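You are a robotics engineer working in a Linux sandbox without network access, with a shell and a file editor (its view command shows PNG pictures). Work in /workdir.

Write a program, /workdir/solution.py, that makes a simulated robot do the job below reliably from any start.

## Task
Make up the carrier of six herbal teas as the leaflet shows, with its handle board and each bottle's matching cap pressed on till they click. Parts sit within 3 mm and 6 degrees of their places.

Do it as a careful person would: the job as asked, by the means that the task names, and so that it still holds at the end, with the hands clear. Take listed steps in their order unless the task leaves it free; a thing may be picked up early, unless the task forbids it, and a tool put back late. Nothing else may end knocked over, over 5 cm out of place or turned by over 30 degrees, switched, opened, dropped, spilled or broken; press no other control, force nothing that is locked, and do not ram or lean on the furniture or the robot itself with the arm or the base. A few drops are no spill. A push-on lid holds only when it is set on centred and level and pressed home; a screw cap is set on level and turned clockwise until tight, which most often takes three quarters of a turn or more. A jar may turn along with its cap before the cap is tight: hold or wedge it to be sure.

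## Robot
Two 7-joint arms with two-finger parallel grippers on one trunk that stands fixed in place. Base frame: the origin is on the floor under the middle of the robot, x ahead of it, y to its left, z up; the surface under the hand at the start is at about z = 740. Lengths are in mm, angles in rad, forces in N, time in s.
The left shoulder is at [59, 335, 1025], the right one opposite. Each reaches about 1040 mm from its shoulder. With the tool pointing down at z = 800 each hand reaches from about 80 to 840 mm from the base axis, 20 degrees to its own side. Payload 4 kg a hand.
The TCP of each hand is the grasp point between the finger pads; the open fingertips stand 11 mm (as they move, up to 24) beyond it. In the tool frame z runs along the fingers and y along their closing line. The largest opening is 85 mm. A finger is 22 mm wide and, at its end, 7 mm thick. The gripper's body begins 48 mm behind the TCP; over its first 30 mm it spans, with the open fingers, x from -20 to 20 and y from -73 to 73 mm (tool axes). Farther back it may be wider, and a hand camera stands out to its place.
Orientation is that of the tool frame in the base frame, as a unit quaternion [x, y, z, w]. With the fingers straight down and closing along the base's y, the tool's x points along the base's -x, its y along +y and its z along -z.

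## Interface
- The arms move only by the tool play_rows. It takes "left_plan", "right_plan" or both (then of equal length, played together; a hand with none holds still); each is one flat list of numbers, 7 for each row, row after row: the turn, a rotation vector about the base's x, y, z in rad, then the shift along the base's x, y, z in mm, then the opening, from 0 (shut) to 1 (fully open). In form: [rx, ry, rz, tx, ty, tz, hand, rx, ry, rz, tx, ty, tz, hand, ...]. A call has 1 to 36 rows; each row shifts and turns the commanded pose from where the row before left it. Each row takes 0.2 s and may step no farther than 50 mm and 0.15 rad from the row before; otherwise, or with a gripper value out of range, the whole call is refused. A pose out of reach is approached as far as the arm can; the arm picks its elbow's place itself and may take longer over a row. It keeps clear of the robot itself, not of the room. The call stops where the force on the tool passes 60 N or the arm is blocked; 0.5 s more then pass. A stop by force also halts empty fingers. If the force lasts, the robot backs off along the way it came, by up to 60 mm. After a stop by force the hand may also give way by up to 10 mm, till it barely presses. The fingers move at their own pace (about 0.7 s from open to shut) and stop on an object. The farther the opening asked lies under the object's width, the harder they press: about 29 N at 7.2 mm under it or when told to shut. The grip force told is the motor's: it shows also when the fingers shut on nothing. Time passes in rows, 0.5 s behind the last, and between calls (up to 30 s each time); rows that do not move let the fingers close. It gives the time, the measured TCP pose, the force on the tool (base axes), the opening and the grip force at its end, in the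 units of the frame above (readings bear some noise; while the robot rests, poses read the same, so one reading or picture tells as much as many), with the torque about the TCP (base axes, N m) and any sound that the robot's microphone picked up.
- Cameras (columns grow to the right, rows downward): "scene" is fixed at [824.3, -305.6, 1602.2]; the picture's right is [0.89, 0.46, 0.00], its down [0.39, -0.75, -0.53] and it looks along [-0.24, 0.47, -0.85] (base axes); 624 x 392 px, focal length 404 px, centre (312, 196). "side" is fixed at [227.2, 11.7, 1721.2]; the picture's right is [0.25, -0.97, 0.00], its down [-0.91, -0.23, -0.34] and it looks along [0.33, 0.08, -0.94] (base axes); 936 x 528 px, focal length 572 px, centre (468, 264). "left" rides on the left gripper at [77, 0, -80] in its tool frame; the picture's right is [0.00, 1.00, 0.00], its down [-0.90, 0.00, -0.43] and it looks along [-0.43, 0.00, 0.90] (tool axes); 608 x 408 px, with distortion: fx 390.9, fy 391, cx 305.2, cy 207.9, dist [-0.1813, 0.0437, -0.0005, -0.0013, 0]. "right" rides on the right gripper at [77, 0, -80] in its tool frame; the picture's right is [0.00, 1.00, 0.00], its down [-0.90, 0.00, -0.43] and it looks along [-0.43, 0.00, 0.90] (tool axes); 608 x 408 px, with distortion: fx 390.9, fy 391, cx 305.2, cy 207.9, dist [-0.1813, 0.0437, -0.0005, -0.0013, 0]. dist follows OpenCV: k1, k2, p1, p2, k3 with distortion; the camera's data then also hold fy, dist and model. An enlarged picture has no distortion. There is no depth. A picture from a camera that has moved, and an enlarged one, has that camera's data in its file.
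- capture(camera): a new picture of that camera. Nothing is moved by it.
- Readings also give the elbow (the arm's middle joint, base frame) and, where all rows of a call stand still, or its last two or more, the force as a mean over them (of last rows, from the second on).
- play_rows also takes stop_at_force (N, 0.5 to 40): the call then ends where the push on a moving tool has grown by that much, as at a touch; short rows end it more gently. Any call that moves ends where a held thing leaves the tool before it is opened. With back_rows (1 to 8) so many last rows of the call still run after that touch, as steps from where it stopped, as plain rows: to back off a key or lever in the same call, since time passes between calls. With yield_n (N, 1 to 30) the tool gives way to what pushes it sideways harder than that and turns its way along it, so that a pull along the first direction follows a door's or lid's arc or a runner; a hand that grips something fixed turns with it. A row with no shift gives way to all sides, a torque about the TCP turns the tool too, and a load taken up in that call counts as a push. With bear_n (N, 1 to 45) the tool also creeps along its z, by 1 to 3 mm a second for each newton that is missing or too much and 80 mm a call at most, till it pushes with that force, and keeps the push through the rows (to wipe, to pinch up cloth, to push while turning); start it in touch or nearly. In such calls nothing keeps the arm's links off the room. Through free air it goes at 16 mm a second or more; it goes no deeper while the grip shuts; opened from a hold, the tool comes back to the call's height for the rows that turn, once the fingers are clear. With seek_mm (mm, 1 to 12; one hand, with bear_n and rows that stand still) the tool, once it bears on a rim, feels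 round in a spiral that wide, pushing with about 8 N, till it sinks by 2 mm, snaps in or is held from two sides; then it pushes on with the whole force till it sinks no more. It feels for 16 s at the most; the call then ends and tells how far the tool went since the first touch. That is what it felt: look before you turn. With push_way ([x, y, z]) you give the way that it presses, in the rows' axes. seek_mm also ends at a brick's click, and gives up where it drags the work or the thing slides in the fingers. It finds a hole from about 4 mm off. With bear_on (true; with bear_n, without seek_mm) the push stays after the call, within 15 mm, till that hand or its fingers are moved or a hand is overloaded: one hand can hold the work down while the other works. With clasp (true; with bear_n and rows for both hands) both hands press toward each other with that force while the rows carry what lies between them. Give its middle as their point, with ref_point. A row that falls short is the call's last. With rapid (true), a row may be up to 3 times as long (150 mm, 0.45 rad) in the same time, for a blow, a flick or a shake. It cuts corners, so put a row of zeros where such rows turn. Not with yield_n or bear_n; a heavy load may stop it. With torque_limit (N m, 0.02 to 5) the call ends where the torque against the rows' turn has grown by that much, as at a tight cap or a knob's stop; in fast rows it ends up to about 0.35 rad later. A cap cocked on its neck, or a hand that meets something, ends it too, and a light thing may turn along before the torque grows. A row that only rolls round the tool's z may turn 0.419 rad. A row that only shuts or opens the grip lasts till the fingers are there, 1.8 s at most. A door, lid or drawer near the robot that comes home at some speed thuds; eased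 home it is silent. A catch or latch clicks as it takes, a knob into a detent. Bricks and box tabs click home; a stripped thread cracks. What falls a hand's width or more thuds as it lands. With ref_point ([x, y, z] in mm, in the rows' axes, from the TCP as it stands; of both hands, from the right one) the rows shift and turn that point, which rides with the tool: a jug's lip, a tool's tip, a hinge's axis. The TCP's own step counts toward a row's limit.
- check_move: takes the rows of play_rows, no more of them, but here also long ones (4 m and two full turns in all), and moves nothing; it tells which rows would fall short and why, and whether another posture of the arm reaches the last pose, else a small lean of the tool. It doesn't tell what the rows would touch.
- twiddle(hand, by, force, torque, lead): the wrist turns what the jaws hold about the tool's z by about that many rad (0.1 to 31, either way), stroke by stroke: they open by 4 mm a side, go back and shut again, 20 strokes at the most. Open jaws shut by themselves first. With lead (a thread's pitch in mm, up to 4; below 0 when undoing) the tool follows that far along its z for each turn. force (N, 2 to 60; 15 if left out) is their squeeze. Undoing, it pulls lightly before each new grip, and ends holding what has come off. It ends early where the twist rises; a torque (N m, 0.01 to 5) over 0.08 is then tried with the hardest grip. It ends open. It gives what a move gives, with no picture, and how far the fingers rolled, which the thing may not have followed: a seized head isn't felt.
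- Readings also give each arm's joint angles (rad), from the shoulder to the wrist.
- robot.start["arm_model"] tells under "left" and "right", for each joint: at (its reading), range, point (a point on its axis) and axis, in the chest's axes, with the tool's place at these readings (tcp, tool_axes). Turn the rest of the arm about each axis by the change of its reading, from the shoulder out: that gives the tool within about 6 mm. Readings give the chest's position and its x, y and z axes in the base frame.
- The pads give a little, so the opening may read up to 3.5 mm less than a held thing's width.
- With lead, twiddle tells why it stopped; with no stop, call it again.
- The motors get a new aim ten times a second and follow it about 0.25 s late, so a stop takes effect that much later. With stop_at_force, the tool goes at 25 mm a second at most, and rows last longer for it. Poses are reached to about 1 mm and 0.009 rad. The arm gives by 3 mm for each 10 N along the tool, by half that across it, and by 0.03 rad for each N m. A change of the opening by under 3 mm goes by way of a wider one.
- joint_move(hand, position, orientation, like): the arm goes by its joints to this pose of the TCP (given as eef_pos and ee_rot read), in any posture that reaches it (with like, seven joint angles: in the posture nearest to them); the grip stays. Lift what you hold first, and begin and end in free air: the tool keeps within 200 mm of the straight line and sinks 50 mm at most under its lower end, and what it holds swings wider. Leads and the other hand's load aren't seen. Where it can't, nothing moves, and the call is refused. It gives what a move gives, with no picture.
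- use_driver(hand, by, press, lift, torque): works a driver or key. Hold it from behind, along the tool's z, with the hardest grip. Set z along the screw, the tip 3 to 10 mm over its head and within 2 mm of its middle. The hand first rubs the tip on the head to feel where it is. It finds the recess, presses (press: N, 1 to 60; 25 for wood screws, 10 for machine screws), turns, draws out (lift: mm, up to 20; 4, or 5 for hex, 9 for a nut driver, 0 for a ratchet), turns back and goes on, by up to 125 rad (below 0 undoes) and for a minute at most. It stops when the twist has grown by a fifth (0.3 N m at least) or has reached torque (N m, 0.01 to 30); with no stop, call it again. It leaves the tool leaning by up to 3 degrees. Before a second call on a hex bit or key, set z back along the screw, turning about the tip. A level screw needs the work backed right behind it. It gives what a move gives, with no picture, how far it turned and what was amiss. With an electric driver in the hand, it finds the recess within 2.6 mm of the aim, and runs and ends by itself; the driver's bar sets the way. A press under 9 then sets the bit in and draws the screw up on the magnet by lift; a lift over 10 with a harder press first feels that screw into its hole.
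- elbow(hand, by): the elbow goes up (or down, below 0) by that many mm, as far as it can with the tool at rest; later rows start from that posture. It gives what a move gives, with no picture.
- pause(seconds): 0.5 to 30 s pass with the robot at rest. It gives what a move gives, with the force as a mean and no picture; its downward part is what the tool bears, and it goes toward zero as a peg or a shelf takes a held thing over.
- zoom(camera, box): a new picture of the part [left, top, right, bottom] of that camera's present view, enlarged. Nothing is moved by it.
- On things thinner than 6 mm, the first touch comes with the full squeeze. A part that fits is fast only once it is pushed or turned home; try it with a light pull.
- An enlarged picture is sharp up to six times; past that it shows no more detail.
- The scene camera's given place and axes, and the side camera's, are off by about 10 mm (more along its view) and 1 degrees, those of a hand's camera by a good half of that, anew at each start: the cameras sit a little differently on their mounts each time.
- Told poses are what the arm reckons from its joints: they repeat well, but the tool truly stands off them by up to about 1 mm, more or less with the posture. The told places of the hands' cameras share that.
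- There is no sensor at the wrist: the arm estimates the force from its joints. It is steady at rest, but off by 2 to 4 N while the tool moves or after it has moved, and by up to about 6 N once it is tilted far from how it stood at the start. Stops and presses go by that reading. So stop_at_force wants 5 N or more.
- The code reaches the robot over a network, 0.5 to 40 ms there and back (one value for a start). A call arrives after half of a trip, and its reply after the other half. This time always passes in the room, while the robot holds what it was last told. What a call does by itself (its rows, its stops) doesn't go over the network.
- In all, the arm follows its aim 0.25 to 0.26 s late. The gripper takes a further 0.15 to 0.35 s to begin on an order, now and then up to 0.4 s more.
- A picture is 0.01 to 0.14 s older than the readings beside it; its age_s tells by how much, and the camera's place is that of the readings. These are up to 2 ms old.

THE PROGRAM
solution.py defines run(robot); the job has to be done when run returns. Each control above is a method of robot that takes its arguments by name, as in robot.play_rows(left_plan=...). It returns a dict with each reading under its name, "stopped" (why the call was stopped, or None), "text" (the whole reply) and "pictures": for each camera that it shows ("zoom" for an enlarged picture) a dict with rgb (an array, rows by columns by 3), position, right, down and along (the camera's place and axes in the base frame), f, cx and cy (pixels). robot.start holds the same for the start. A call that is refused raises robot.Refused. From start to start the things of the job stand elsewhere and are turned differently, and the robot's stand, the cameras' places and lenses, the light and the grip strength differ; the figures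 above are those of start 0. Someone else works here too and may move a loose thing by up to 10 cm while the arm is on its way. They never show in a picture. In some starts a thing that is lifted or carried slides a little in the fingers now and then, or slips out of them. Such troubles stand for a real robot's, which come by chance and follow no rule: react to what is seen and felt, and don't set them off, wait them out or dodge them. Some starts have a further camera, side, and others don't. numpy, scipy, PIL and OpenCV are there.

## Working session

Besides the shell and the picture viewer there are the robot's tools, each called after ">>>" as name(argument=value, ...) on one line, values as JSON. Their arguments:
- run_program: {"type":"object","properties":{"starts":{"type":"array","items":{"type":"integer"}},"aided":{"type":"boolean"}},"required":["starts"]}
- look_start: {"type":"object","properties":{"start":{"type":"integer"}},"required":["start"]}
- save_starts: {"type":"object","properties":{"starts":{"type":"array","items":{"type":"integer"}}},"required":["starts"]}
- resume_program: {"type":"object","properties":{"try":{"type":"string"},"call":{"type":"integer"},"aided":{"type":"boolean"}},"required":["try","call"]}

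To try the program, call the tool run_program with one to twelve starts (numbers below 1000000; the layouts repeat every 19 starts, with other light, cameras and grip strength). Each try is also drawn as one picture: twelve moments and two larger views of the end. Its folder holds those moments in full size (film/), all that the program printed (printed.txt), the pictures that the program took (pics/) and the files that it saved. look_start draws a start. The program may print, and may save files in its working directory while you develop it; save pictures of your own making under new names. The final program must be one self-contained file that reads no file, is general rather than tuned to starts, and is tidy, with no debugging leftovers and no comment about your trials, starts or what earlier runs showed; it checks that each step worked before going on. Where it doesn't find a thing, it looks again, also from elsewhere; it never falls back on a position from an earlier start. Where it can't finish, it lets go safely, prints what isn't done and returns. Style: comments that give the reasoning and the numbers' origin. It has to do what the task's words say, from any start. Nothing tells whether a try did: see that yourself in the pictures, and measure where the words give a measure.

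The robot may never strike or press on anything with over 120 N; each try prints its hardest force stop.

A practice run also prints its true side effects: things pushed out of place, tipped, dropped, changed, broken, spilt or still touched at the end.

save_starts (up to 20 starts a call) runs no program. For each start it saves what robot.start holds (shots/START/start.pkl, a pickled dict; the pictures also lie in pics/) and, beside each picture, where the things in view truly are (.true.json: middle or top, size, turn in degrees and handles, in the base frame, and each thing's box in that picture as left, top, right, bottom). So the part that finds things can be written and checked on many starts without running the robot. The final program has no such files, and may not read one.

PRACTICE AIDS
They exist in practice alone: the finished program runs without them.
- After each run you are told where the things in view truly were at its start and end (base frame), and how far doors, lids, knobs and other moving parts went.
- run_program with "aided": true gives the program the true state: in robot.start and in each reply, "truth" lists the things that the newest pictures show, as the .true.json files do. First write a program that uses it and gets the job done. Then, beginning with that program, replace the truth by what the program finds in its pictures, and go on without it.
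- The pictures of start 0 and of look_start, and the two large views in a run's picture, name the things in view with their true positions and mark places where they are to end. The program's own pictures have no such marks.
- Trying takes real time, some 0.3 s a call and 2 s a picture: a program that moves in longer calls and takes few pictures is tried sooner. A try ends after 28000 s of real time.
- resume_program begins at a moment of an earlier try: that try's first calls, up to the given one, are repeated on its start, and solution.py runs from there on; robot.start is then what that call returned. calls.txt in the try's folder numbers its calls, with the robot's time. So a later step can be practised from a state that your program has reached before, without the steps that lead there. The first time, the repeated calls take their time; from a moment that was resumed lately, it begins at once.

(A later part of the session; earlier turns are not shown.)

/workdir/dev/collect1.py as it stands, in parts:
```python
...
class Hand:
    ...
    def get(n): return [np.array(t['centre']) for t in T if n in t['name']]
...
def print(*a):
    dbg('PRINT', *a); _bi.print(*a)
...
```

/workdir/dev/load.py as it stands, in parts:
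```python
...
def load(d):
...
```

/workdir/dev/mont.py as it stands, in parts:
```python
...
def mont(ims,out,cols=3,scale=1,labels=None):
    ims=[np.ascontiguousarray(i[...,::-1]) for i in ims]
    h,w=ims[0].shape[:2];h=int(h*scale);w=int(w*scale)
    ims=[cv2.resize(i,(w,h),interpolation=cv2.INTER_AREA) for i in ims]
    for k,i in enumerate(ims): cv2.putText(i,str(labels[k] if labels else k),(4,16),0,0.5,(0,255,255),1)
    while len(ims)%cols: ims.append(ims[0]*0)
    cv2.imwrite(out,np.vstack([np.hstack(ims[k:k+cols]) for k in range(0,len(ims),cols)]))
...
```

```bash
cd /workdir && cat dev/recorder.py dev/load.py dev/mont.py dev/rect.py && cat dev/aided1.py
```

```text
# ---- development only: records every call
import cv2 as _cv, pickle as _pk, builtins as _bi, traceback as _tb
_LOG = open('log.txt', 'w')
class _Rec:
    def __init__(s, robot):
        s._r = robot; s.Refused = robot.Refused; s.start = robot.start; s.f = open('rec.pkl', 'wb'); s.n = 0; s._dump('start', {}, robot.start)
    def _dump(s, name, k, r):
        q = dict(r)
        if 'pictures' in q: q['pictures'] = {c: {a: (b if a != 'rgb' else _cv.imencode('.png', b)[1].tobytes()) for a, b in p.items()} for c, p in r['pictures'].items()}
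        _pk.dump((s.n, name, k, q), s.f); s.f.flush()
    def __getattr__(s, name):
        def call(**k):
            s.n += 1
            try: r = getattr(s._r, name)(**k)
            except s.Refused as e:
                s._dump(name, k, {'refused': str(e)}); raise
            s._dump(name, k, r); return r
        return call
_run = run
_REC = None
def dbg(*a): _bi.print(f'[{_REC.n if _REC else 0}]', *a, file=_LOG, flush=True)
def print(*a):
    dbg('PRINT', *a); _bi.print(*a)
def run(robot):
    global _REC
    np.set_printoptions(precision=2, suppress=True, linewidth=200)
    _REC = _Rec(robot)
    try: _run(_REC)
    except Exception:
        dbg(_tb.format_exc()); raise
import pickle,cv2,glob,numpy as np
def load(d):
    out=[];f=open(d+'/rec.pkl','rb')
    while True:
        try: n,name,k,r=pickle.load(f)
        except Exception: break
        for c,p in r.get('pictures',{}).items(): p['rgb']=cv2.imdecode(np.frombuffer(p['rgb'],np.uint8),1)
        out.append((n,name,k,r))
    return out
import sys,pickle,cv2,numpy as np
def mont(ims,out,cols=3,scale=1,labels=None):
    ims=[np.ascontiguousarray(i[...,::-1]) for i in ims]
    h,w=ims[0].shape[:2];h=int(h*scale);w=int(w*scale)
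    ims=[cv2.resize(i,(w,h),interpolation=cv2.INTER_AREA) for i in ims]
    for k,i in enumerate(ims): cv2.putText(i,str(labels[k] if labels else k),(4,16),0,0.5,(0,255,255),1)
    while len(ims)%cols: ims.append(ims[0]*0)
    cv2.imwrite(out,np.vstack([np.hstack(ims[k:k+cols]) for k in range(0,len(ims),cols)]))
if __name__=='__main__':
    L=pickle.load(open(sys.argv[1],'rb'));idx=eval(sys.argv[2]);idx=[i for i in idx if i<len(L)]
    g=float(sys.argv[5]) if len(sys.argv)>5 else 1
    mont([(255*(L[i]['rgb']/255.)**g).astype(np.uint8) for i in idx],'v/m.png',int(sys.argv[3]) if len(sys.argv)>3 else 3,float(sys.argv[4]) if len(sys.argv)>4 else 1,[f"{i} {L[i].get('tag','')}" for i in idx]);print(len(L))
import pickle,cv2,numpy as np
def proj(p,P):
    d=np.asarray(P,float)-p['position']; z=d@p['along']; x=(d@p['right'])/z;y=(d@p['down'])/z
    if 'dist' in p:
        k1,k2,p1,p2,k3=p['dist'];r2=x*x+y*y;k=1+k1*r2+k2*r2*r2
        x,y=x*k+2*p1*x*y+p2*(r2+2*x*x),y*k+p1*(r2+2*y*y)+2*p2*x*y
    return np.stack([p['cx']+p['f']*x,p['cy']+p.get('fy',p['f'])*y],-1)
def rect(p,O,U,V,ur,vr,s=3,grid=10,g=0.7):
    u,v=np.meshgrid(np.arange(ur[0],ur[1],1/s),np.arange(vr[1],vr[0],-1/s))
    uv=proj(p,np.array(O)+u[...,None]*np.array(U)+v[...,None]*np.array(V)).astype(np.float32)
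    im=cv2.remap((255*(p['rgb']/255.)**g).astype(np.uint8),uv[...,0],uv[...,1],cv2.INTER_CUBIC)[...,::-1].copy();o=im.copy()
    for a in range(int(np.ceil(ur[0]/grid))*grid,int(ur[1]),grid):
        x=int(round((a-ur[0])*s));cv2.line(o,(x,0),(x,im.shape[0]),(255,255,0),1)
        if a%(2*grid)==0:cv2.putText(im,str(a),(x+1,10),0,.35,(0,0,255));cv2.putText(o,str(a),(x+1,10),0,.35,(0,0,255))
    for a in range(int(np.ceil(vr[0]/grid))*grid,int(vr[1]),grid):
        y=int(round((vr[1]-a)*s));cv2.line(o,(0,y),(im.shape[1],y),(255,255,0),1);cv2.putText(im,str(a),(1,y-1),0,.35,(0,0,255));cv2.putText(o,str(a),(1,y-1),0,.35,(0,0,255))
    return cv2.addWeighted(im,.75,o,.25,0)
import numpy as np, pickle
from scipy.spatial.transform import Rotation as Rot
def tool(yaw,tilt,roll=0):
    return (Rot.from_euler('z',yaw,degrees=True)*Rot.from_euler('y',-tilt,degrees=True)*Rot.from_euler('x',180+roll,degrees=True)).as_matrix()
class Arm:
    def __init__(s,robot,side):
        s.robot=robot;s.side=side;s.grip=1.0;s.note(robot.start);s.log=[]
    def note(s,r):
        s.r=r;s.p=np.array(r[s.side+'_eef_pos']);s.R=Rot.from_quat(r[s.side+'_ee_rot']).as_matrix();s.f=np.array(r[s.side+'_force']);s.w=r[s.side+'_opening']
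    def rows(s,rows,**k):
        for i in range(0,len(rows),36):
            r=s.robot.play_rows(**{s.side+'_plan':[float(x) for row in rows[i:i+36] for x in row]},**k);s.note(r)
            if r['stopped']: break
        return r
    def go(s,p=None,R=None,grip=None,step=35,hold=1,**k):
        p=s.p if p is None else np.array(p,float);R=s.R if R is None else R
        if grip is not None:s.grip=grip
        rv=Rot.from_matrix(R@s.R.T).as_rotvec();d=p-s.p
        n=int(max(1,np.ceil(np.linalg.norm(d)/step),np.ceil(np.linalg.norm(rv)/0.14)))
        r=s.rows([[*(rv/n),*(d/n),s.grip]]*n+[[0]*6+[s.grip]]*hold,**k)
        print(s.side,'go',p.round(1),'->',s.p,'rot err',np.degrees(Rot.from_matrix(R@s.R.T).as_rotvec()).round(2),'F',s.f,'w',s.w,'q',r[s.side+'_joint angles'],'elb',r[s.side+'_elbow'],r['stopped'] or '',{k:v for k,v in r.items() if 'sound' in k or 'heard' in k})
        return r
    def shot(s,box=None,tag='',cam=None):
        cam=cam or s.side
        r=s.robot.capture(camera=cam) if box is None else s.robot.zoom(camera=cam,box=box)
        p=dict(r['pictures'][cam if box is None else 'zoom']);p.update(tcp=s.p,R=s.R,tag=tag,w=s.w,cam=cam)
        s.log.append(p);return p
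    def look(s,P,rad,tag=''):
        C=s.p+s.R@np.array([77,0,-80.]);ax=s.R@np.array([[0,1,0],[-.9026,0,-.4305],[-.4305,0,.9026]]).T
        d=(np.array(P)-C)@ax;x=d[:2]/d[2];r2=x@x;k=1-.1813*r2+.0437*r2*r2
        u,v=305.2+390.9*x[0]*k,207.9+391*x[1]*k;h=max(34,391*rad/d[2]);w=h*608/408
        u=np.clip(u,w,608-w);v=np.clip(v,h,408-h)
        return s.shot([float(max(0,u-w)),float(max(0,v-h)),float(min(608,u+w)),float(min(408,v+h))],tag)
    def aim(s,P,yaw,tilt,dist):
        R=tool(yaw,tilt);C=np.array(P)-R@np.array([-.4305,0,.9026])*dist
        return s.go(C-R@np.array([77,0,-80.]),R)
def tip(w): return 10.5+np.sqrt(57.15**2-(w/2-5)**2)-43.04
def run(robot):
    L=Arm(robot,'left');Rr=Arm(robot,'right')
    try: job(robot,L,Rr)
    finally: pickle.dump(L.log+Rr.log,open('log.pkl','wb'))
def truth(robot,name,near=None,cam='scene'):
    r=robot.capture(camera=cam)
    T=[t for t in r['truth'] if name in t['name']]
    if near is not None:
        T.sort(key=lambda t:np.linalg.norm(np.array(t['centre'])[:2]-near[:2]));T=T[:1]
    for t in T: print('   TRUTH',t['name'],t['centre'],t['yaw'],t['tilt'],t['foot_top_z'])
    return T
def down(A,dz,force,step=2.5,**k):
    n=int(np.ceil(dz/step));r=A.rows([[0,0,0,0,0,-dz/n,A.grip]]*n,stop_at_force=force,**k)
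    print('  down',A.p,A.f,A.w,r['stopped'],[l for l in r['text'].split('\n') if l.split(':')[0].split('_')[0].split(' ')[0] not in('left','right','chest','time')]);return r
def grip(A,w):
    A.grip=w/85.;r=A.rows([[0]*6+[A.grip]]*2);print('  grip',A.w,r[A.side+'_grasp_force'],A.f)
def job(robot,L,Rr):
    Z=np.array([0,0,1.])
    Rr.go([500,-300,1050],tool(100,0));Rr.go([520,-300,1050],tool(0,10))
    L.go([480,200,1040],tool(-100,0));L.go([520,150,1000],tool(0,15))
    c=truth(robot,'carrier')[0];C=np.array(c['centre']);yaw=c['yaw']+90
    U=np.array([np.cos(np.radians(yaw)),np.sin(np.radians(yaw)),0]);V=np.cross(Z,U)
    h=np.array(truth(robot,'handle')[0]['centre'])
    R=tool(0,40);p=np.r_[h[:2],914-9]-R[:,2]*(tip(5)-14)
    Rr.go(p+60*Z,R,grip=.3);Rr.shot(tag='hpre');Rr.go(p,step=15);grip(Rr,0);Rr.shot(tag='hgrip')
    offH=Rr.R.T@(np.r_[h[:2],744]-Rr.p)
    Rr.go(p+40*Z,step=10);Rr.go([600,-330,980],tool(45,40));Rr.shot(tag='hheld')
    truth(robot,'handle',cam='right')
    for k,y in enumerate((-35,-75)):
        d=np.array(truth(robot,'divider',np.array([749,y]))[0]['centre'])
        R=tool(0,25);p=np.r_[d[:2],810-9]-R[:,2]*(tip(5)-10)
        L.go(p+70*Z,R,grip=.28);L.shot(tag='dpre');L.go(p,step=15);grip(L,0);L.shot(tag='dgrip')
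        off=L.R.T@(np.r_[d[:2],744]-L.p)
        L.go(p+80*Z,step=10)
        R=tool(yaw,25);g=np.r_[C[:2],0]+V*(30-60*k)
        L.go(g+Z*812-R@off,R,step=20);L.go(g+Z*806-R@off,R);L.go(g+Z*806-R@off,R);L.shot(tag='dover')
        truth(robot,'divider',g,cam='left')
        down(L,18,8,1.5);down(L,48,8)
        grip(L,22);L.go(L.p+80*Z);truth(robot,'divider',g)
    L.go([500,300,1020],tool(0,15))
    R=tool(yaw+90,40);g=np.r_[C[:2],0]
    Rr.go([600,-150,1000],R,step=20)
    Rr.go(g+Z*824-R@offH,R,step=20);Rr.go(g+Z*816-R@offH,R);Rr.go(g+Z*816-R@offH,R);Rr.shot(tag='hover');truth(robot,'handle')
    down(Rr,25,8,1.5);down(Rr,50,8);truth(robot,'handle')
    down(Rr,15,30,1);truth(robot,'handle')
    grip(Rr,25);Rr.go(Rr.p+50*Z);Rr.go([520,-350,1020],tool(45,30));truth(robot,'handle')
    c=truth(robot,'carrier')[0];C=np.array(c['centre'])
    cells={}
    for k,col in enumerate(('yellow','red','green')):
        B=sorted(truth(robot,col+' tea'),key=lambda t:t['centre'][0])
        for b,s in zip(B,(1,-1)):
            tilt=10 if s>0 else 18
            b=np.array(truth(robot,col+' tea',np.array(b['centre']))[0]['centre'])
            R=tool(0,tilt);p=np.r_[b[:2],864-11]-R[:,2]*tip(32)
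            L.go(p+100*Z,R,grip=.6);L.shot(tag='bpre');L.go(p,step=15);grip(L,0);L.shot(tag='bgrip')
            off=L.R.T@(np.r_[b[:2],740]-L.p)
            L.go(p+135*Z,step=15)
            R=tool(yaw,tilt);g=np.r_[C[:2],0]+V*(60-60*k)+U*30*s
            L.go(g+Z*875-R@off+V*(100+60*k)+U*s*8,R,step=20);L.go(g+Z*830-R@off+U*s*8,R,step=20);L.go(g+Z*817-R@off,R);L.go(g+Z*817-R@off,R);L.shot(tag='bover');truth(robot,col+' tea',g,cam='left')
            down(L,25,8,2);down(L,52,8)
            grip(L,46);L.go(L.p+100*Z);cells[col,s]=np.array(truth(robot,col+' tea',g,cam='left')[0]['centre'])
    for k,col in enumerate(('yellow','red','green')):
        B=sorted(truth(robot,col+' bottle cap'),key=lambda t:np.hypot(t['centre'][0]-60,t['centre'][1]-330))
        for b,s in zip(B,(1,-1)):
            tilt=10 if s>0 else 15
            b=np.array(truth(robot,col+' bottle cap',np.array(b['centre']))[0]['centre'])
            R=tool(0,tilt);p=np.r_[b[:2],744.5]-R[:,2]*tip(38)
            L.go([500,50,980],R,grip=.62);L.go(p+100*Z,R);L.shot(tag='cpre');L.go(p,step=15);grip(L,0);L.shot(tag='cgrip')
            off=L.R.T@(np.r_[b[:2],740]-L.p)
            L.go(p+100*Z,step=15);L.go([500,50,980])
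            R=tool(yaw,tilt);g=cells[col,s]*[1,1,0]
            L.go(g+Z*935-R@off,R,step=20);L.go(g+Z*874-R@off,R,step=15);L.go(g+Z*874-R@off,R);L.shot(tag='cover');truth(robot,col+' bottle cap',g,cam='left')
            down(L,20,6,1);down(L,15,30,.7);truth(robot,col+' bottle cap',g,cam='left')
            grip(L,50);L.go(L.p+80*Z);truth(robot,col+' bottle cap',g,cam='left');L.shot(tag='cdone')
    L.go([500,250,1020])
```

```bash
cd /workdir && cat dev/collect1.py | sed -n 105,200p; cat > /tmp/a.py <<'E'
import sys;sys.path.insert(0,'dev')
from load import load
from mont import mont
L=load('runs/008_start22')
P=[]
for n,name,k,r in L:
    for c,p in r.get('pictures',{}).items():
        P.append((n,c,p))
print([(n,c,p['rgb'].shape) for n,c,p in P])
print({k:v for k,v in P[6][2].items() if k!='rgb'})
print(L[0][3].keys())
for t in L[0][3]['truth']: print(t)
hp=[(n,c,p) for n,c,p in P if c in('left','right')]
mont([p['rgb'] for n,c,p in hp],'v/m.png',4,0.75,[f'{n} {c}' for n,c,p in hp])
E
python /tmp/a.py
```

```text
        self.ask = opening
        self.play([(np.zeros(3), np.zeros(3))] * 2)
UP=np.array([0,0,1.])
def camat(P,yaw,tilt):
    R=tool(yaw,tilt);return (np.array(P,float)-R@np.array([77,0,-80.]),R)
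def run(robot):
    L,R=Hand(robot,'left'),Hand(robot,'right')
    def shot(h): robot.capture(camera=h.side)
    def go(h,*p,**k):
        ok=h.go(*p,**k)
        dbg(h.side,ok,h.pos-h.aim,h.joints)
    s=1 if R.joints[6]>0 else -1
    go(R,([480,-220,1030],tool(90*s,5)));shot(R)
    go(R,camat([560,-100,1120],0,15));shot(R)
    go(R,camat([700,-100,1150],0,25));shot(R)
    go(R,camat([700,-250,1100],45,35));shot(R)
    go(R,([480,-380,1030],tool(0,15)))
    s=-1 if L.joints[6]>0 else 1
    go(L,([480,150,1030],tool(90*s,5)));shot(L)
    for P in ([500,310,1150],[700,310,1150],[700,80,1150],[700,-100,1150],[500,-60,1150]):
        go(L,camat(P,0,25));shot(L)
    go(L,camat([560,100,1100],0,8));shot(L)
    robot.capture(camera='scene')
    T=robot.start['truth']
    def get(n): return [np.array(t['centre']) for t in T if n in t['name']]
    c=get('carrier')[0];go(L,camat([c[0],c[1],1030],0,25));shot(L)
    for b in get('tea')[1::3]:
        go(L,([b[0]-4,min(b[1],390),985],tool(0,14)),opening=50);shot(L)
    go(L,([500,100,985],tool(0,14)))
    for b in get('cap')[1::4]:
        if b[0]>620: continue
        go(L,([b[0]-4,b[1],985],tool(0,12)),([b[0]-4,b[1],870],tool(0,12)),opening=52);shot(L);go(L,[b[0]-4,b[1],985])
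    go(L,([743,-20,975],tool(0,25)),opening=24);shot(L)
    go(L,([743,-20,880],tool(0,25)),opening=24);shot(L)
    go(L,[743,-20,975],[500,250,1000])
    go(R,([738,-115,985],tool(0,42)),opening=24);shot(R)
    go(R,([738,-170,985],tool(0,42)),opening=24);shot(R)


# ---- development only: records every call
import cv2 as _cv, pickle as _pk, builtins as _bi, traceback as _tb
_LOG = open('log.txt', 'w')
class _Rec:
    def __init__(s, robot):
        s._r = robot; s.Refused = robot.Refused; s.start = robot.start; s.f = open('rec.pkl', 'wb'); s.n = 0; s._dump('start', {}, robot.start)
    def _dump(s, name, k, r):
        q = dict(r)
        if 'pictures' in q: q['pictures'] = {c: {a: (b if a != 'rgb' else _cv.imencode('.png', b)[1].tobytes()) for a, b in p.items()} for c, p in r['pictures'].items()}
        _pk.dump((s.n, name, k, q), s.f); s.f.flush()
    def __getattr__(s, name):
        def call(**k):
            s.n += 1
            try: r = getattr(s._r, name)(**k)
            except s.Refused as e:
                s._dump(name, k, {'refused': str(e)}); raise
            s._dump(name, k, r); return r
        return call
_run = run
_REC = None
def dbg(*a): _bi.print(f'[{_REC.n if _REC else 0}]', *a, file=_LOG, flush=True)
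def print(*a):
    dbg('PRINT', *a); _bi.print(*a)
def run(robot):
    global _REC
    np.set_printoptions(precision=2, suppress=True, linewidth=200)
    _REC = _Rec(robot)
    try: _run(_REC)
    except Exception:
        dbg(_tb.format_exc()); raise
[(0, 'scene', (392, 624, 3)), (0, 'right', (408, 608, 3)), (0, 'left', (408, 608, 3)), (0, 'side', (528, 936, 3)), (2, 'right', (408, 608, 3)), (4, 'right', (408, 608, 3)), (6, 'right', (408, 608, 3)), (8, 'right', (408, 608, 3)), (11, 'left', (408, 608, 3)), (13, 'left', (408, 608, 3)), (15, 'left', (408, 608, 3)), (17, 'left', (408, 608, 3)), (19, 'left', (408, 608, 3)), (21, 'left', (408, 608, 3)), (23, 'left', (408, 608, 3)), (24, 'scene', (392, 624, 3)), (26, 'left', (408, 608, 3)), (28, 'left', (408, 608, 3)), (30, 'left', (408, 608, 3)), (33, 'left', (408, 608, 3)), (36, 'left', (408, 608, 3)), (39, 'left', (408, 608, 3)), (41, 'left', (408, 608, 3)), (44, 'right', (408, 608, 3)), (46, 'right', (408, 608, 3))]
{'position': array([ 700.1, -100. , 1148.6]), 'right': array([ 0.0023, -1.    , -0.0017]), 'down': array([-0.9999, -0.0023,  0.0122]), 'along': array([-0.0122,  0.0017, -0.9999]), 'f': 390.9, 'cx': 305.2, 'cy': 207.9, 'fy': 391.0, 'dist': array([-0.1813,  0.0437, -0.0005, -0.0013,  0.    ]), 'model': 'radial', 'age_s': 0.031}
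dict_keys(['stopped', 'text', 'time', 'left_eef_pos', 'left_ee_rot', 'left_force', 'left_ft_torque', 'left_opening', 'left_grasp_force', 'left_joint angles', 'left_elbow', 'right_eef_pos', 'right_ee_rot', 'right_force', 'right_ft_torque', 'right_opening', 'right_grasp_force', 'right_joint angles', 'right_elbow', 'chest position', 'chest axes', 'truth', 'pictures', 'arm_model'])
{'name': 'wooden bottle carrier', 'centre': [671.0, 121.0, 771.0], 'size': [191.0, 131.0, 62.0], 'yaw': -102.0, 'tilt': 0, 'foot_top_z': [740.0, 802.0]}
{'name': 'short divider', 'centre': [749.0, -35.0, 777.0], 'size': [113.0, 5.0, 66.0], 'yaw': 0.0, 'tilt': 0, 'foot_top_z': [744.0, 810.0]}
{'name': 'short divider', 'centre': [749.0, -75.0, 777.0], 'size': [113.0, 5.0, 66.0], 'yaw': 0.0, 'tilt': 0, 'foot_top_z': [744.0, 810.0]}
{'name': 'yellow tea bottle', 'centre': [460.0, 211.0, 802.0], 'size': [51.0, 51.0, 124.0], 'yaw': -3.0, 'tilt': 0, 'foot_top_z': [740.0, 864.0]}
{'name': 'yellow tea bottle', 'centre': [804.0, 373.0, 802.0], 'size': [51.0, 51.0, 124.0], 'yaw': 43.0, 'tilt': 0, 'foot_top_z': [740.0, 864.0]}
{'name': 'red tea bottle', 'centre': [710.0, 314.0, 802.0], 'size': [51.0, 51.0, 124.0], 'yaw': 27.0, 'tilt': 0, 'foot_top_z': [740.0, 864.0]}
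{'name': 'red tea bottle', 'centre': [609.0, 375.0, 802.0], 'size': [51.0, 51.0, 124.0], 'yaw': -5.0, 'tilt': 0, 'foot_top_z': [740.0, 864.0]}
{'name': 'green tea bottle', 'centre': [535.0, 173.0, 802.0], 'size': [51.0, 51.0, 124.0], 'yaw': 19.0, 'tilt': 0, 'foot_top_z': [740.0, 864.0]}
{'name': 'green tea bottle', 'centre': [538.0, 290.0, 802.0], 'size': [51.0, 51.0, 124.0], 'yaw': 15.0, 'tilt': 0, 'foot_top_z': [740.0, 864.0]}
{'name': 'handle board', 'centre': [749.0, -115.0, 829.0], 'size': [173.0, 5.0, 170.0], 'yaw': 0.0, 'tilt': 0, 'foot_top_z': [744.0, 914.0]}
{'name': 'yellow bottle cap', 'centre': [467.0, 60.0, 747.0], 'size': [38.0, 38.0, 15.0], 'yaw': 115.0, 'tilt': 0, 'foot_top_z': [740.0, 755.0]}
{'name': 'yellow bottle cap', 'centre': [436.0, -117.0, 747.0], 'size': [38.0, 38.0, 15.0], 'yaw': 91.0, 'tilt': 0, 'foot_top_z': [740.0, 755.0]}
{'name': 'red bottle cap', 'centre': [410.0, -50.0, 747.0], 'size': [38.0, 38.0, 15.0], 'yaw': 52.0, 'tilt': 0, 'foot_top_z': [740.0, 755.0]}
{'name': 'red bottle cap', 'centre': [546.0, -23.0, 747.0], 'size': [38.0, 38.0, 15.0], 'yaw': 91.0, 'tilt': 0, 'foot_top_z': [740.0, 755.0]}
{'name': 'green bottle cap', 'centre': [514.0, -181.0, 747.0], 'size': [38.0, 38.0, 15.0], 'yaw': 124.0, 'tilt': 0, 'foot_top_z': [740.0, 755.0]}
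{'name': 'green bottle cap', 'centre': [588.0, -136.0, 747.0], 'size': [38.0, 38.0, 15.0], 'yaw': 92.0, 'tilt': 0, 'foot_top_z': [740.0, 755.0]}
```

View /workdir/v/m.png

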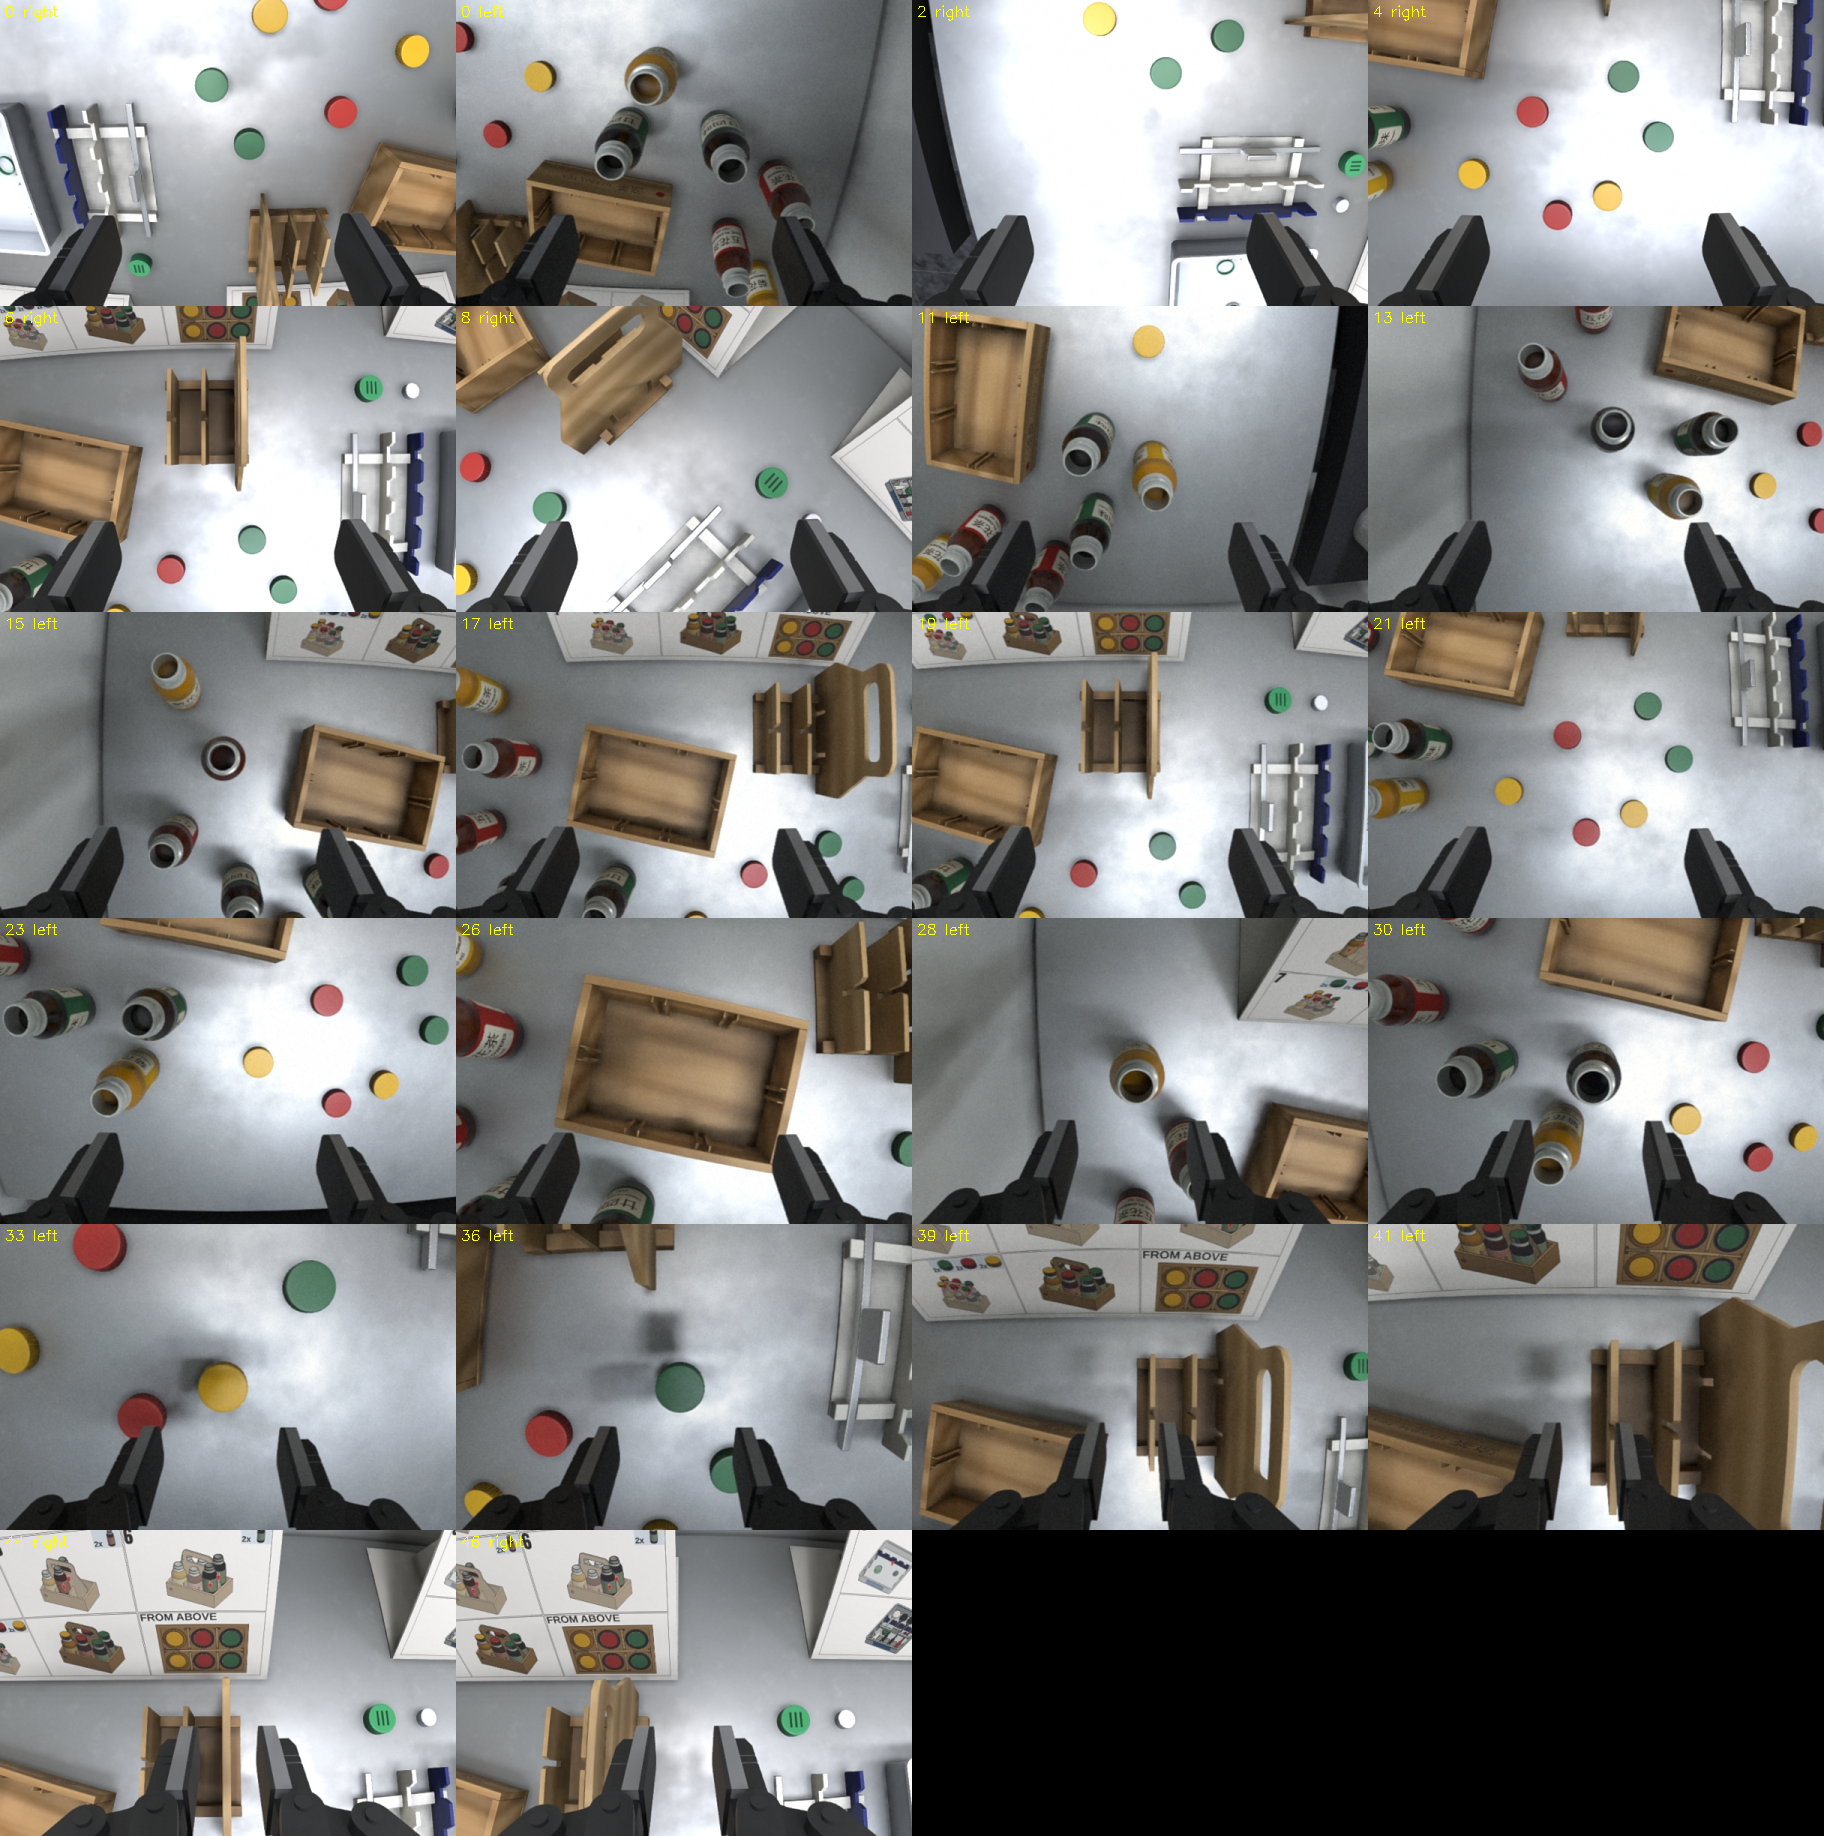

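```bash
cd /workdir && cat > /tmp/a.py <<'E'
import sys,glob;sys.path.insert(0,'dev')
from load import load
from mont import mont
ims=[];lab=[]
for d in sorted(glob.glob('runs/008_*'))[1:]:
    L=load(d)
    P={n:p for n,name,k,r in L for c,p in r.get('pictures',{}).items() if c in('left','right')}
    for n in (13,17,21,4):
        ims.append(P[n]['rgb']);lab.append(d[-2:]+' %d'%n)
mont(ims,'v/m.png',4,0.55,lab)
E
python /tmp/a.py
```

```text
(no output)
```

View /workdir/v/m.png

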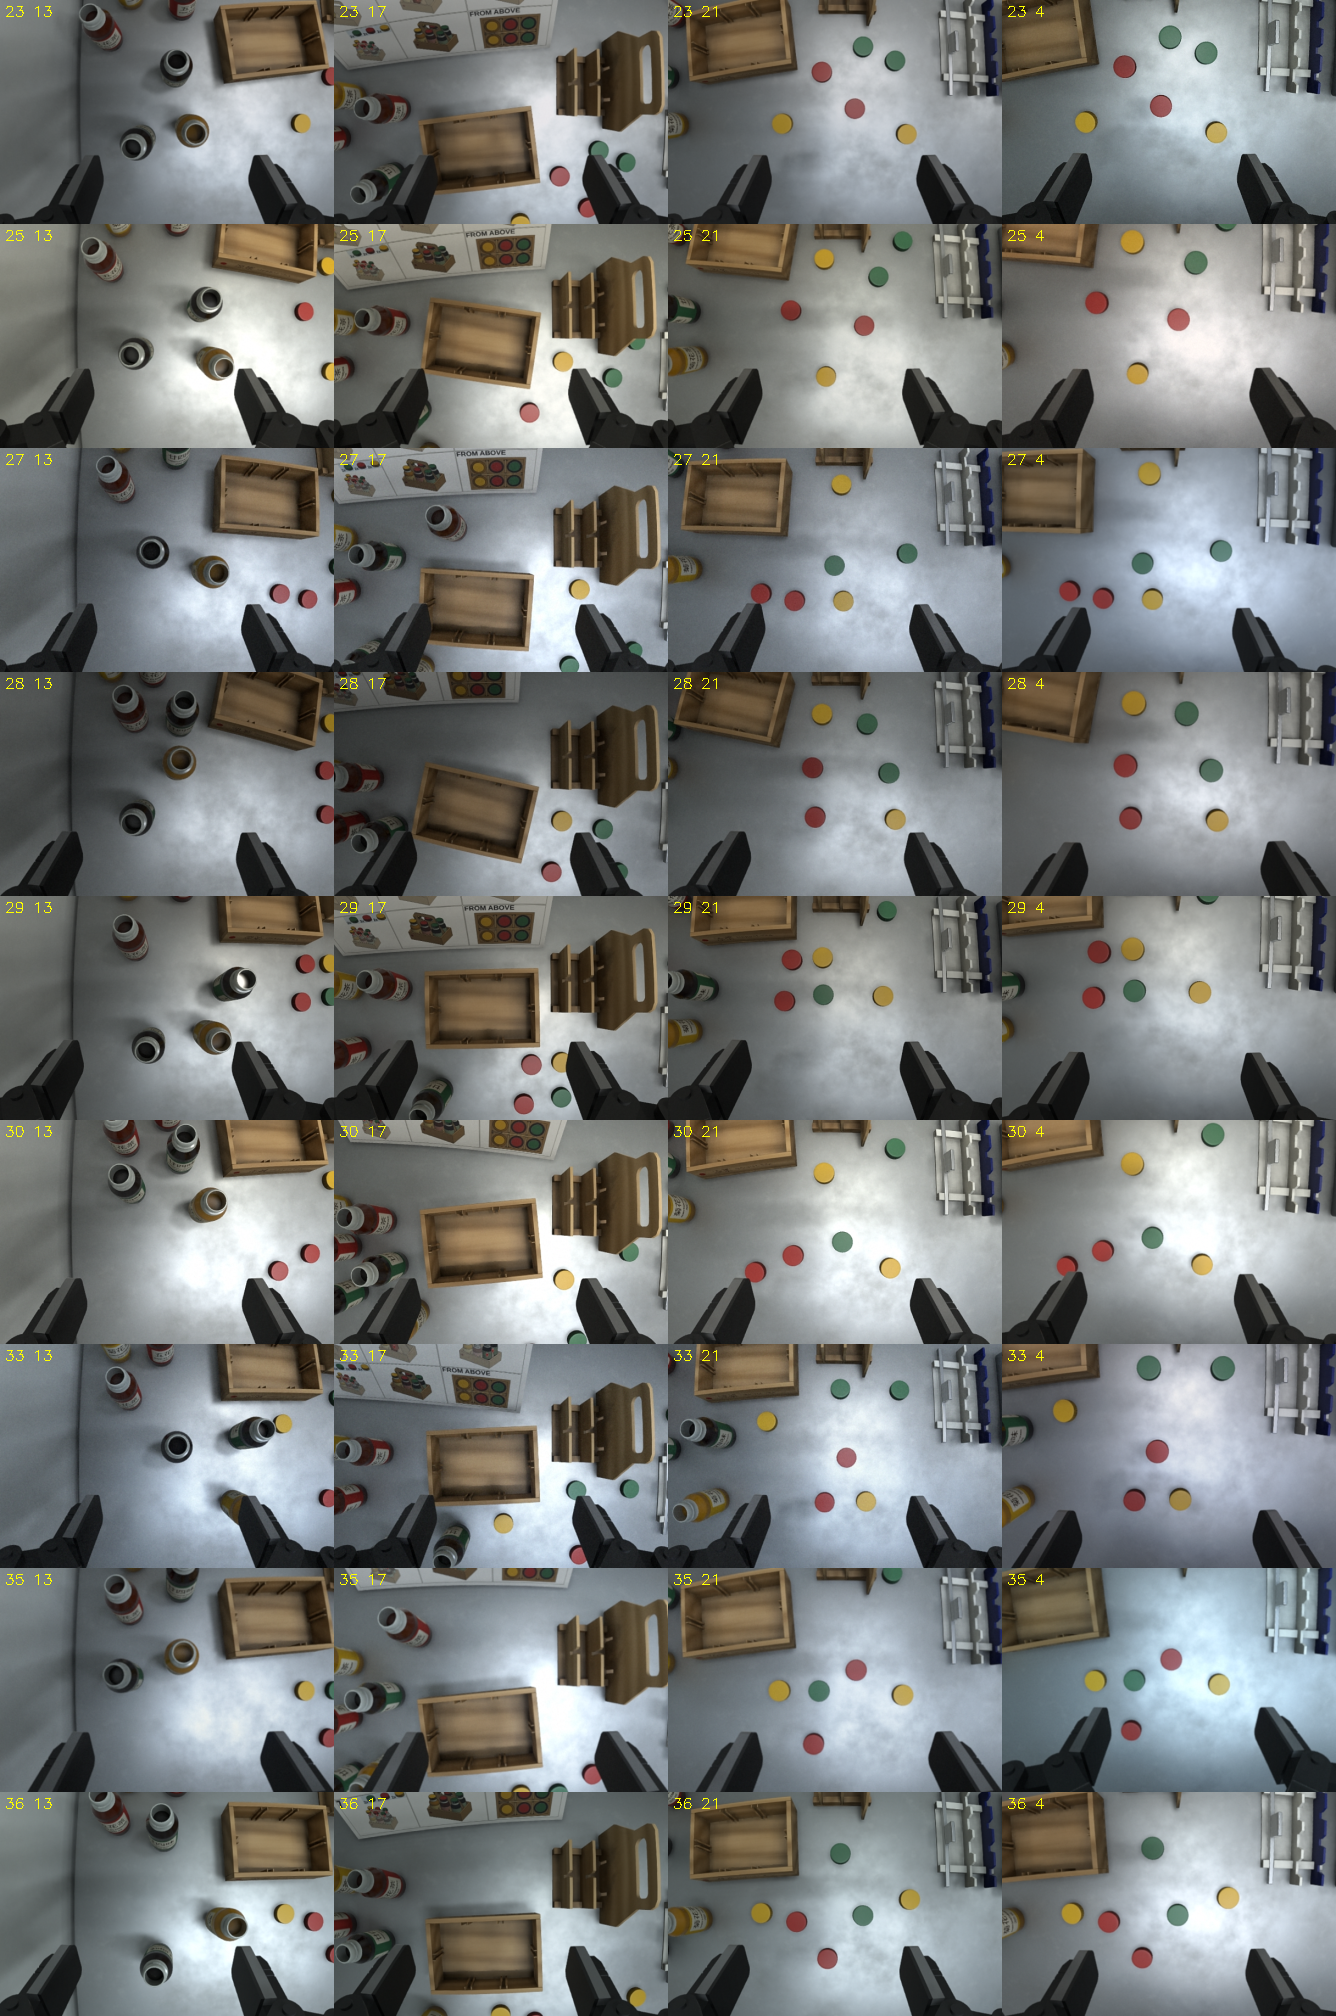

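```bash
cd /workdir && cat > dev/data.py <<'E'
import sys,glob,pickle,numpy as np,cv2
sys.path.insert(0,'/workdir/dev')
from load import load
from scipy.spatial.transform import Rotation as Rot
def shots(d):
    """list of dicts: n, cam, pic, tcp, R, opening, truth"""
    out=[];last={}
    for n,name,k,r in load(d):
        if 'left_eef_pos' in r: last=r
        for c,p in r.get('pictures',{}).items():
            cam=k.get('camera',c)
            e=dict(n=n,cam=cam,pic=p,truth=r.get('truth'),zoom=c=='zoom')
            if cam in('left','right'):
                e.update(tcp=np.array(last[cam+'_eef_pos']),R=Rot.from_quat(last[cam+'_ee_rot']).as_matrix(),w=last[cam+'_opening'])
            out.append(e)
    return out
E
cat > /tmp/a.py <<'E'
import sys;sys.path.insert(0,'dev')
from data import *
from rect import proj
from mont import mont
ims=[];lab=[]
for d in sorted(glob.glob('runs/008_*')):
    S=shots(d)
    for cam in('left','right'):
        s=[s for s in S if s['cam']==cam][2];p=s['pic']
        print(d[-2:],cam,(s['R'].T@(p['position']-s['tcp'])).round(1),(s['R'].T@p['along']).round(3),(s['R'].T@p['right']).round(3),p['f'],p['cx'],p['cy'],p['dist'],p['rgb'].shape,s['w'])
    s=[s for s in S if s['n']==21][0]
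    im=(255*(s['pic']['rgb']/255.)**.6).astype(np.uint8)
    if len(ims)<6:
        ims+= [im[260:,30:230],im[260:,400:600]]
ims=[cv2.resize(i,None,fx=4,fy=4,interpolation=cv2.INTER_CUBIC) for i in ims]
mont(ims,'v/m.png',2,1)
L=pickle.load(open('runs/003_start0/log.pkl','rb'))
for p in L[:6]: print(p['f'],p['cx'],p['cy'],p['R'].T@p['along'])
E
python /tmp/a.py
```

```text
22 left [ 77.3   0.4 -79.9] [-0.431 -0.001  0.903] [-0.001  1.     0.001] 390.9 305.2 207.9 [-0.1813  0.0437 -0.0005 -0.0013  0.    ] (408, 608, 3) 85.2
22 right [ 76.7  -0.2 -79.3] [-0.431 -0.002  0.902] [0.    1.    0.002] 390.9 305.2 207.9 [-0.1813  0.0437 -0.0005 -0.0013  0.    ] (408, 608, 3) 85.2
23 left [ 76.7   0.5 -80.5] [-0.431 -0.002  0.902] [-0.001  1.     0.001] 390.9 305.2 207.9 [-0.1813  0.0437 -0.0005 -0.0013  0.    ] (408, 608, 3) 85.2
23 right [ 77.3   0.  -79.2] [-0.431 -0.002  0.902] [0.    1.    0.002] 390.9 305.2 207.9 [-0.1813  0.0437 -0.0005 -0.0013  0.    ] (408, 608, 3) 85.2
25 left [ 77.3   0.1 -80. ] [-0.43   0.     0.903] [ 0.  1. -0.] 390.9 305.2 207.9 [-0.1813  0.0437 -0.0005 -0.0013  0.    ] (408, 608, 3) 85.0
25 right [ 76.2  -0.1 -79.7] [-0.429  0.     0.903] [0.001 1.    0.   ] 390.9 305.2 207.9 [-0.1813  0.0437 -0.0005 -0.0013  0.    ] (408, 608, 3) 85.0
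27 left [ 76.9  -0.3 -80.4] [-0.431 -0.002  0.902] [-0.001  1.     0.002] 390.9 305.2 207.9 [-0.1813  0.0437 -0.0005 -0.0013  0.    ] (408, 608, 3) 85.2
27 right [ 76.3   0.2 -79.7] [-0.431 -0.001  0.903] [0.001 1.    0.001] 390.9 305.2 207.9 [-0.1813  0.0437 -0.0005 -0.0013  0.    ] (408, 608, 3) 85.2
28 left [ 76.9   0.6 -80.1] [-0.431 -0.001  0.903] [-0.001  1.     0.001] 390.9 305.2 207.9 [-0.1813  0.0437 -0.0005 -0.0013  0.    ] (408, 608, 3) 85.2
28 right [ 76.8  -0.5 -79.5] [-0.431 -0.     0.902] [0.001 1.    0.001] 390.9 305.2 207.9 [-0.1813  0.0437 -0.0005 -0.0013  0.    ] (408, 608, 3) 85.2
29 left [ 78.5   0.3 -79.9] [-0.43  -0.002  0.903] [-0.001  1.     0.002] 390.9 305.2 207.9 [-0.1813  0.0437 -0.0005 -0.0013  0.    ] (408, 608, 3) 85.1
29 right [ 76.5   0.1 -79.6] [-0.43  -0.002  0.903] [-0.     1.     0.003] 390.9 305.2 207.9 [-0.1813  0.0437 -0.0005 -0.0013  0.    ] (408, 608, 3) 85.1
30 left [ 76.6   0.2 -80.5] [-0.431 -0.001  0.902] [-0.     1.     0.001] 390.9 305.2 207.9 [-0.1813  0.0437 -0.0005 -0.0013  0.    ] (408, 608, 3) 85.3
30 right [ 77.5  -0.2 -79.2] [-0.432 -0.002  0.902] [0.    1.    0.002] 390.9 305.2 207.9 [-0.1813  0.0437 -0.0005 -0.0013  0.    ] (408, 608, 3) 85.3
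33 left [ 76.5  -0.1 -80.3] [-0.431 -0.     0.902] [0. 1. 0.] 390.9 305.2 207.9 [-0.1813  0.0437 -0.0005 -0.0013  0.    ] (408, 608, 3) 85.1
33 right [ 76.8   0.3 -79.7] [-0.43   0.     0.903] [-0.  1. -0.] 390.9 305.2 207.9 [-0.1813  0.0437 -0.0005 -0.0013  0.    ] (408, 608, 3) 85.1
35 left [ 77.5  -0.2 -80. ] [-0.43  -0.001  0.903] [0.    1.    0.001] 390.9 305.2 207.9 [-0.1813  0.0437 -0.0005 -0.0013  0.    ] (408, 608, 3) 85.0
35 right [ 77.2  -0.4 -78.9] [-0.43   0.001  0.903] [ 0.     1.    -0.001] 390.9 305.2 207.9 [-0.1813  0.0437 -0.0005 -0.0013  0.    ] (408, 608, 3) 85.0
36 left [ 77.5  -0.2 -79.9] [-0.43  -0.002  0.903] [-0.002  1.     0.001] 390.9 305.2 207.9 [-0.1813  0.0437 -0.0005 -0.0013  0.    ] (408, 608, 3) 85.1
36 right [ 76.5   0.1 -79.5] [-0.431 -0.001  0.903] [-0.001  1.     0.   ] 390.9 305.2 207.9 [-0.1813  0.0437 -0.0005 -0.0013  0.    ] (408, 608, 3) 85.1
390.9 305.2 207.9 [-4.30207056e-01  1.64698772e-04  9.02751190e-01]
390.9 305.2 207.9 [-0.42904055 -0.00092594  0.9033398 ]
650.4 304.0 205.6 [-4.28851761e-01 -8.43871330e-04  9.03427128e-01]
2262.7 554.1 680.7 [-4.28670977e-01 -8.61419702e-04  9.03510848e-01]
2202.0 -407.9 212.6 [-0.42867898 -0.00096103  0.90350724]
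1526.9 300.9 187.1 [-0.42931833  0.0010911   0.90308063]
```

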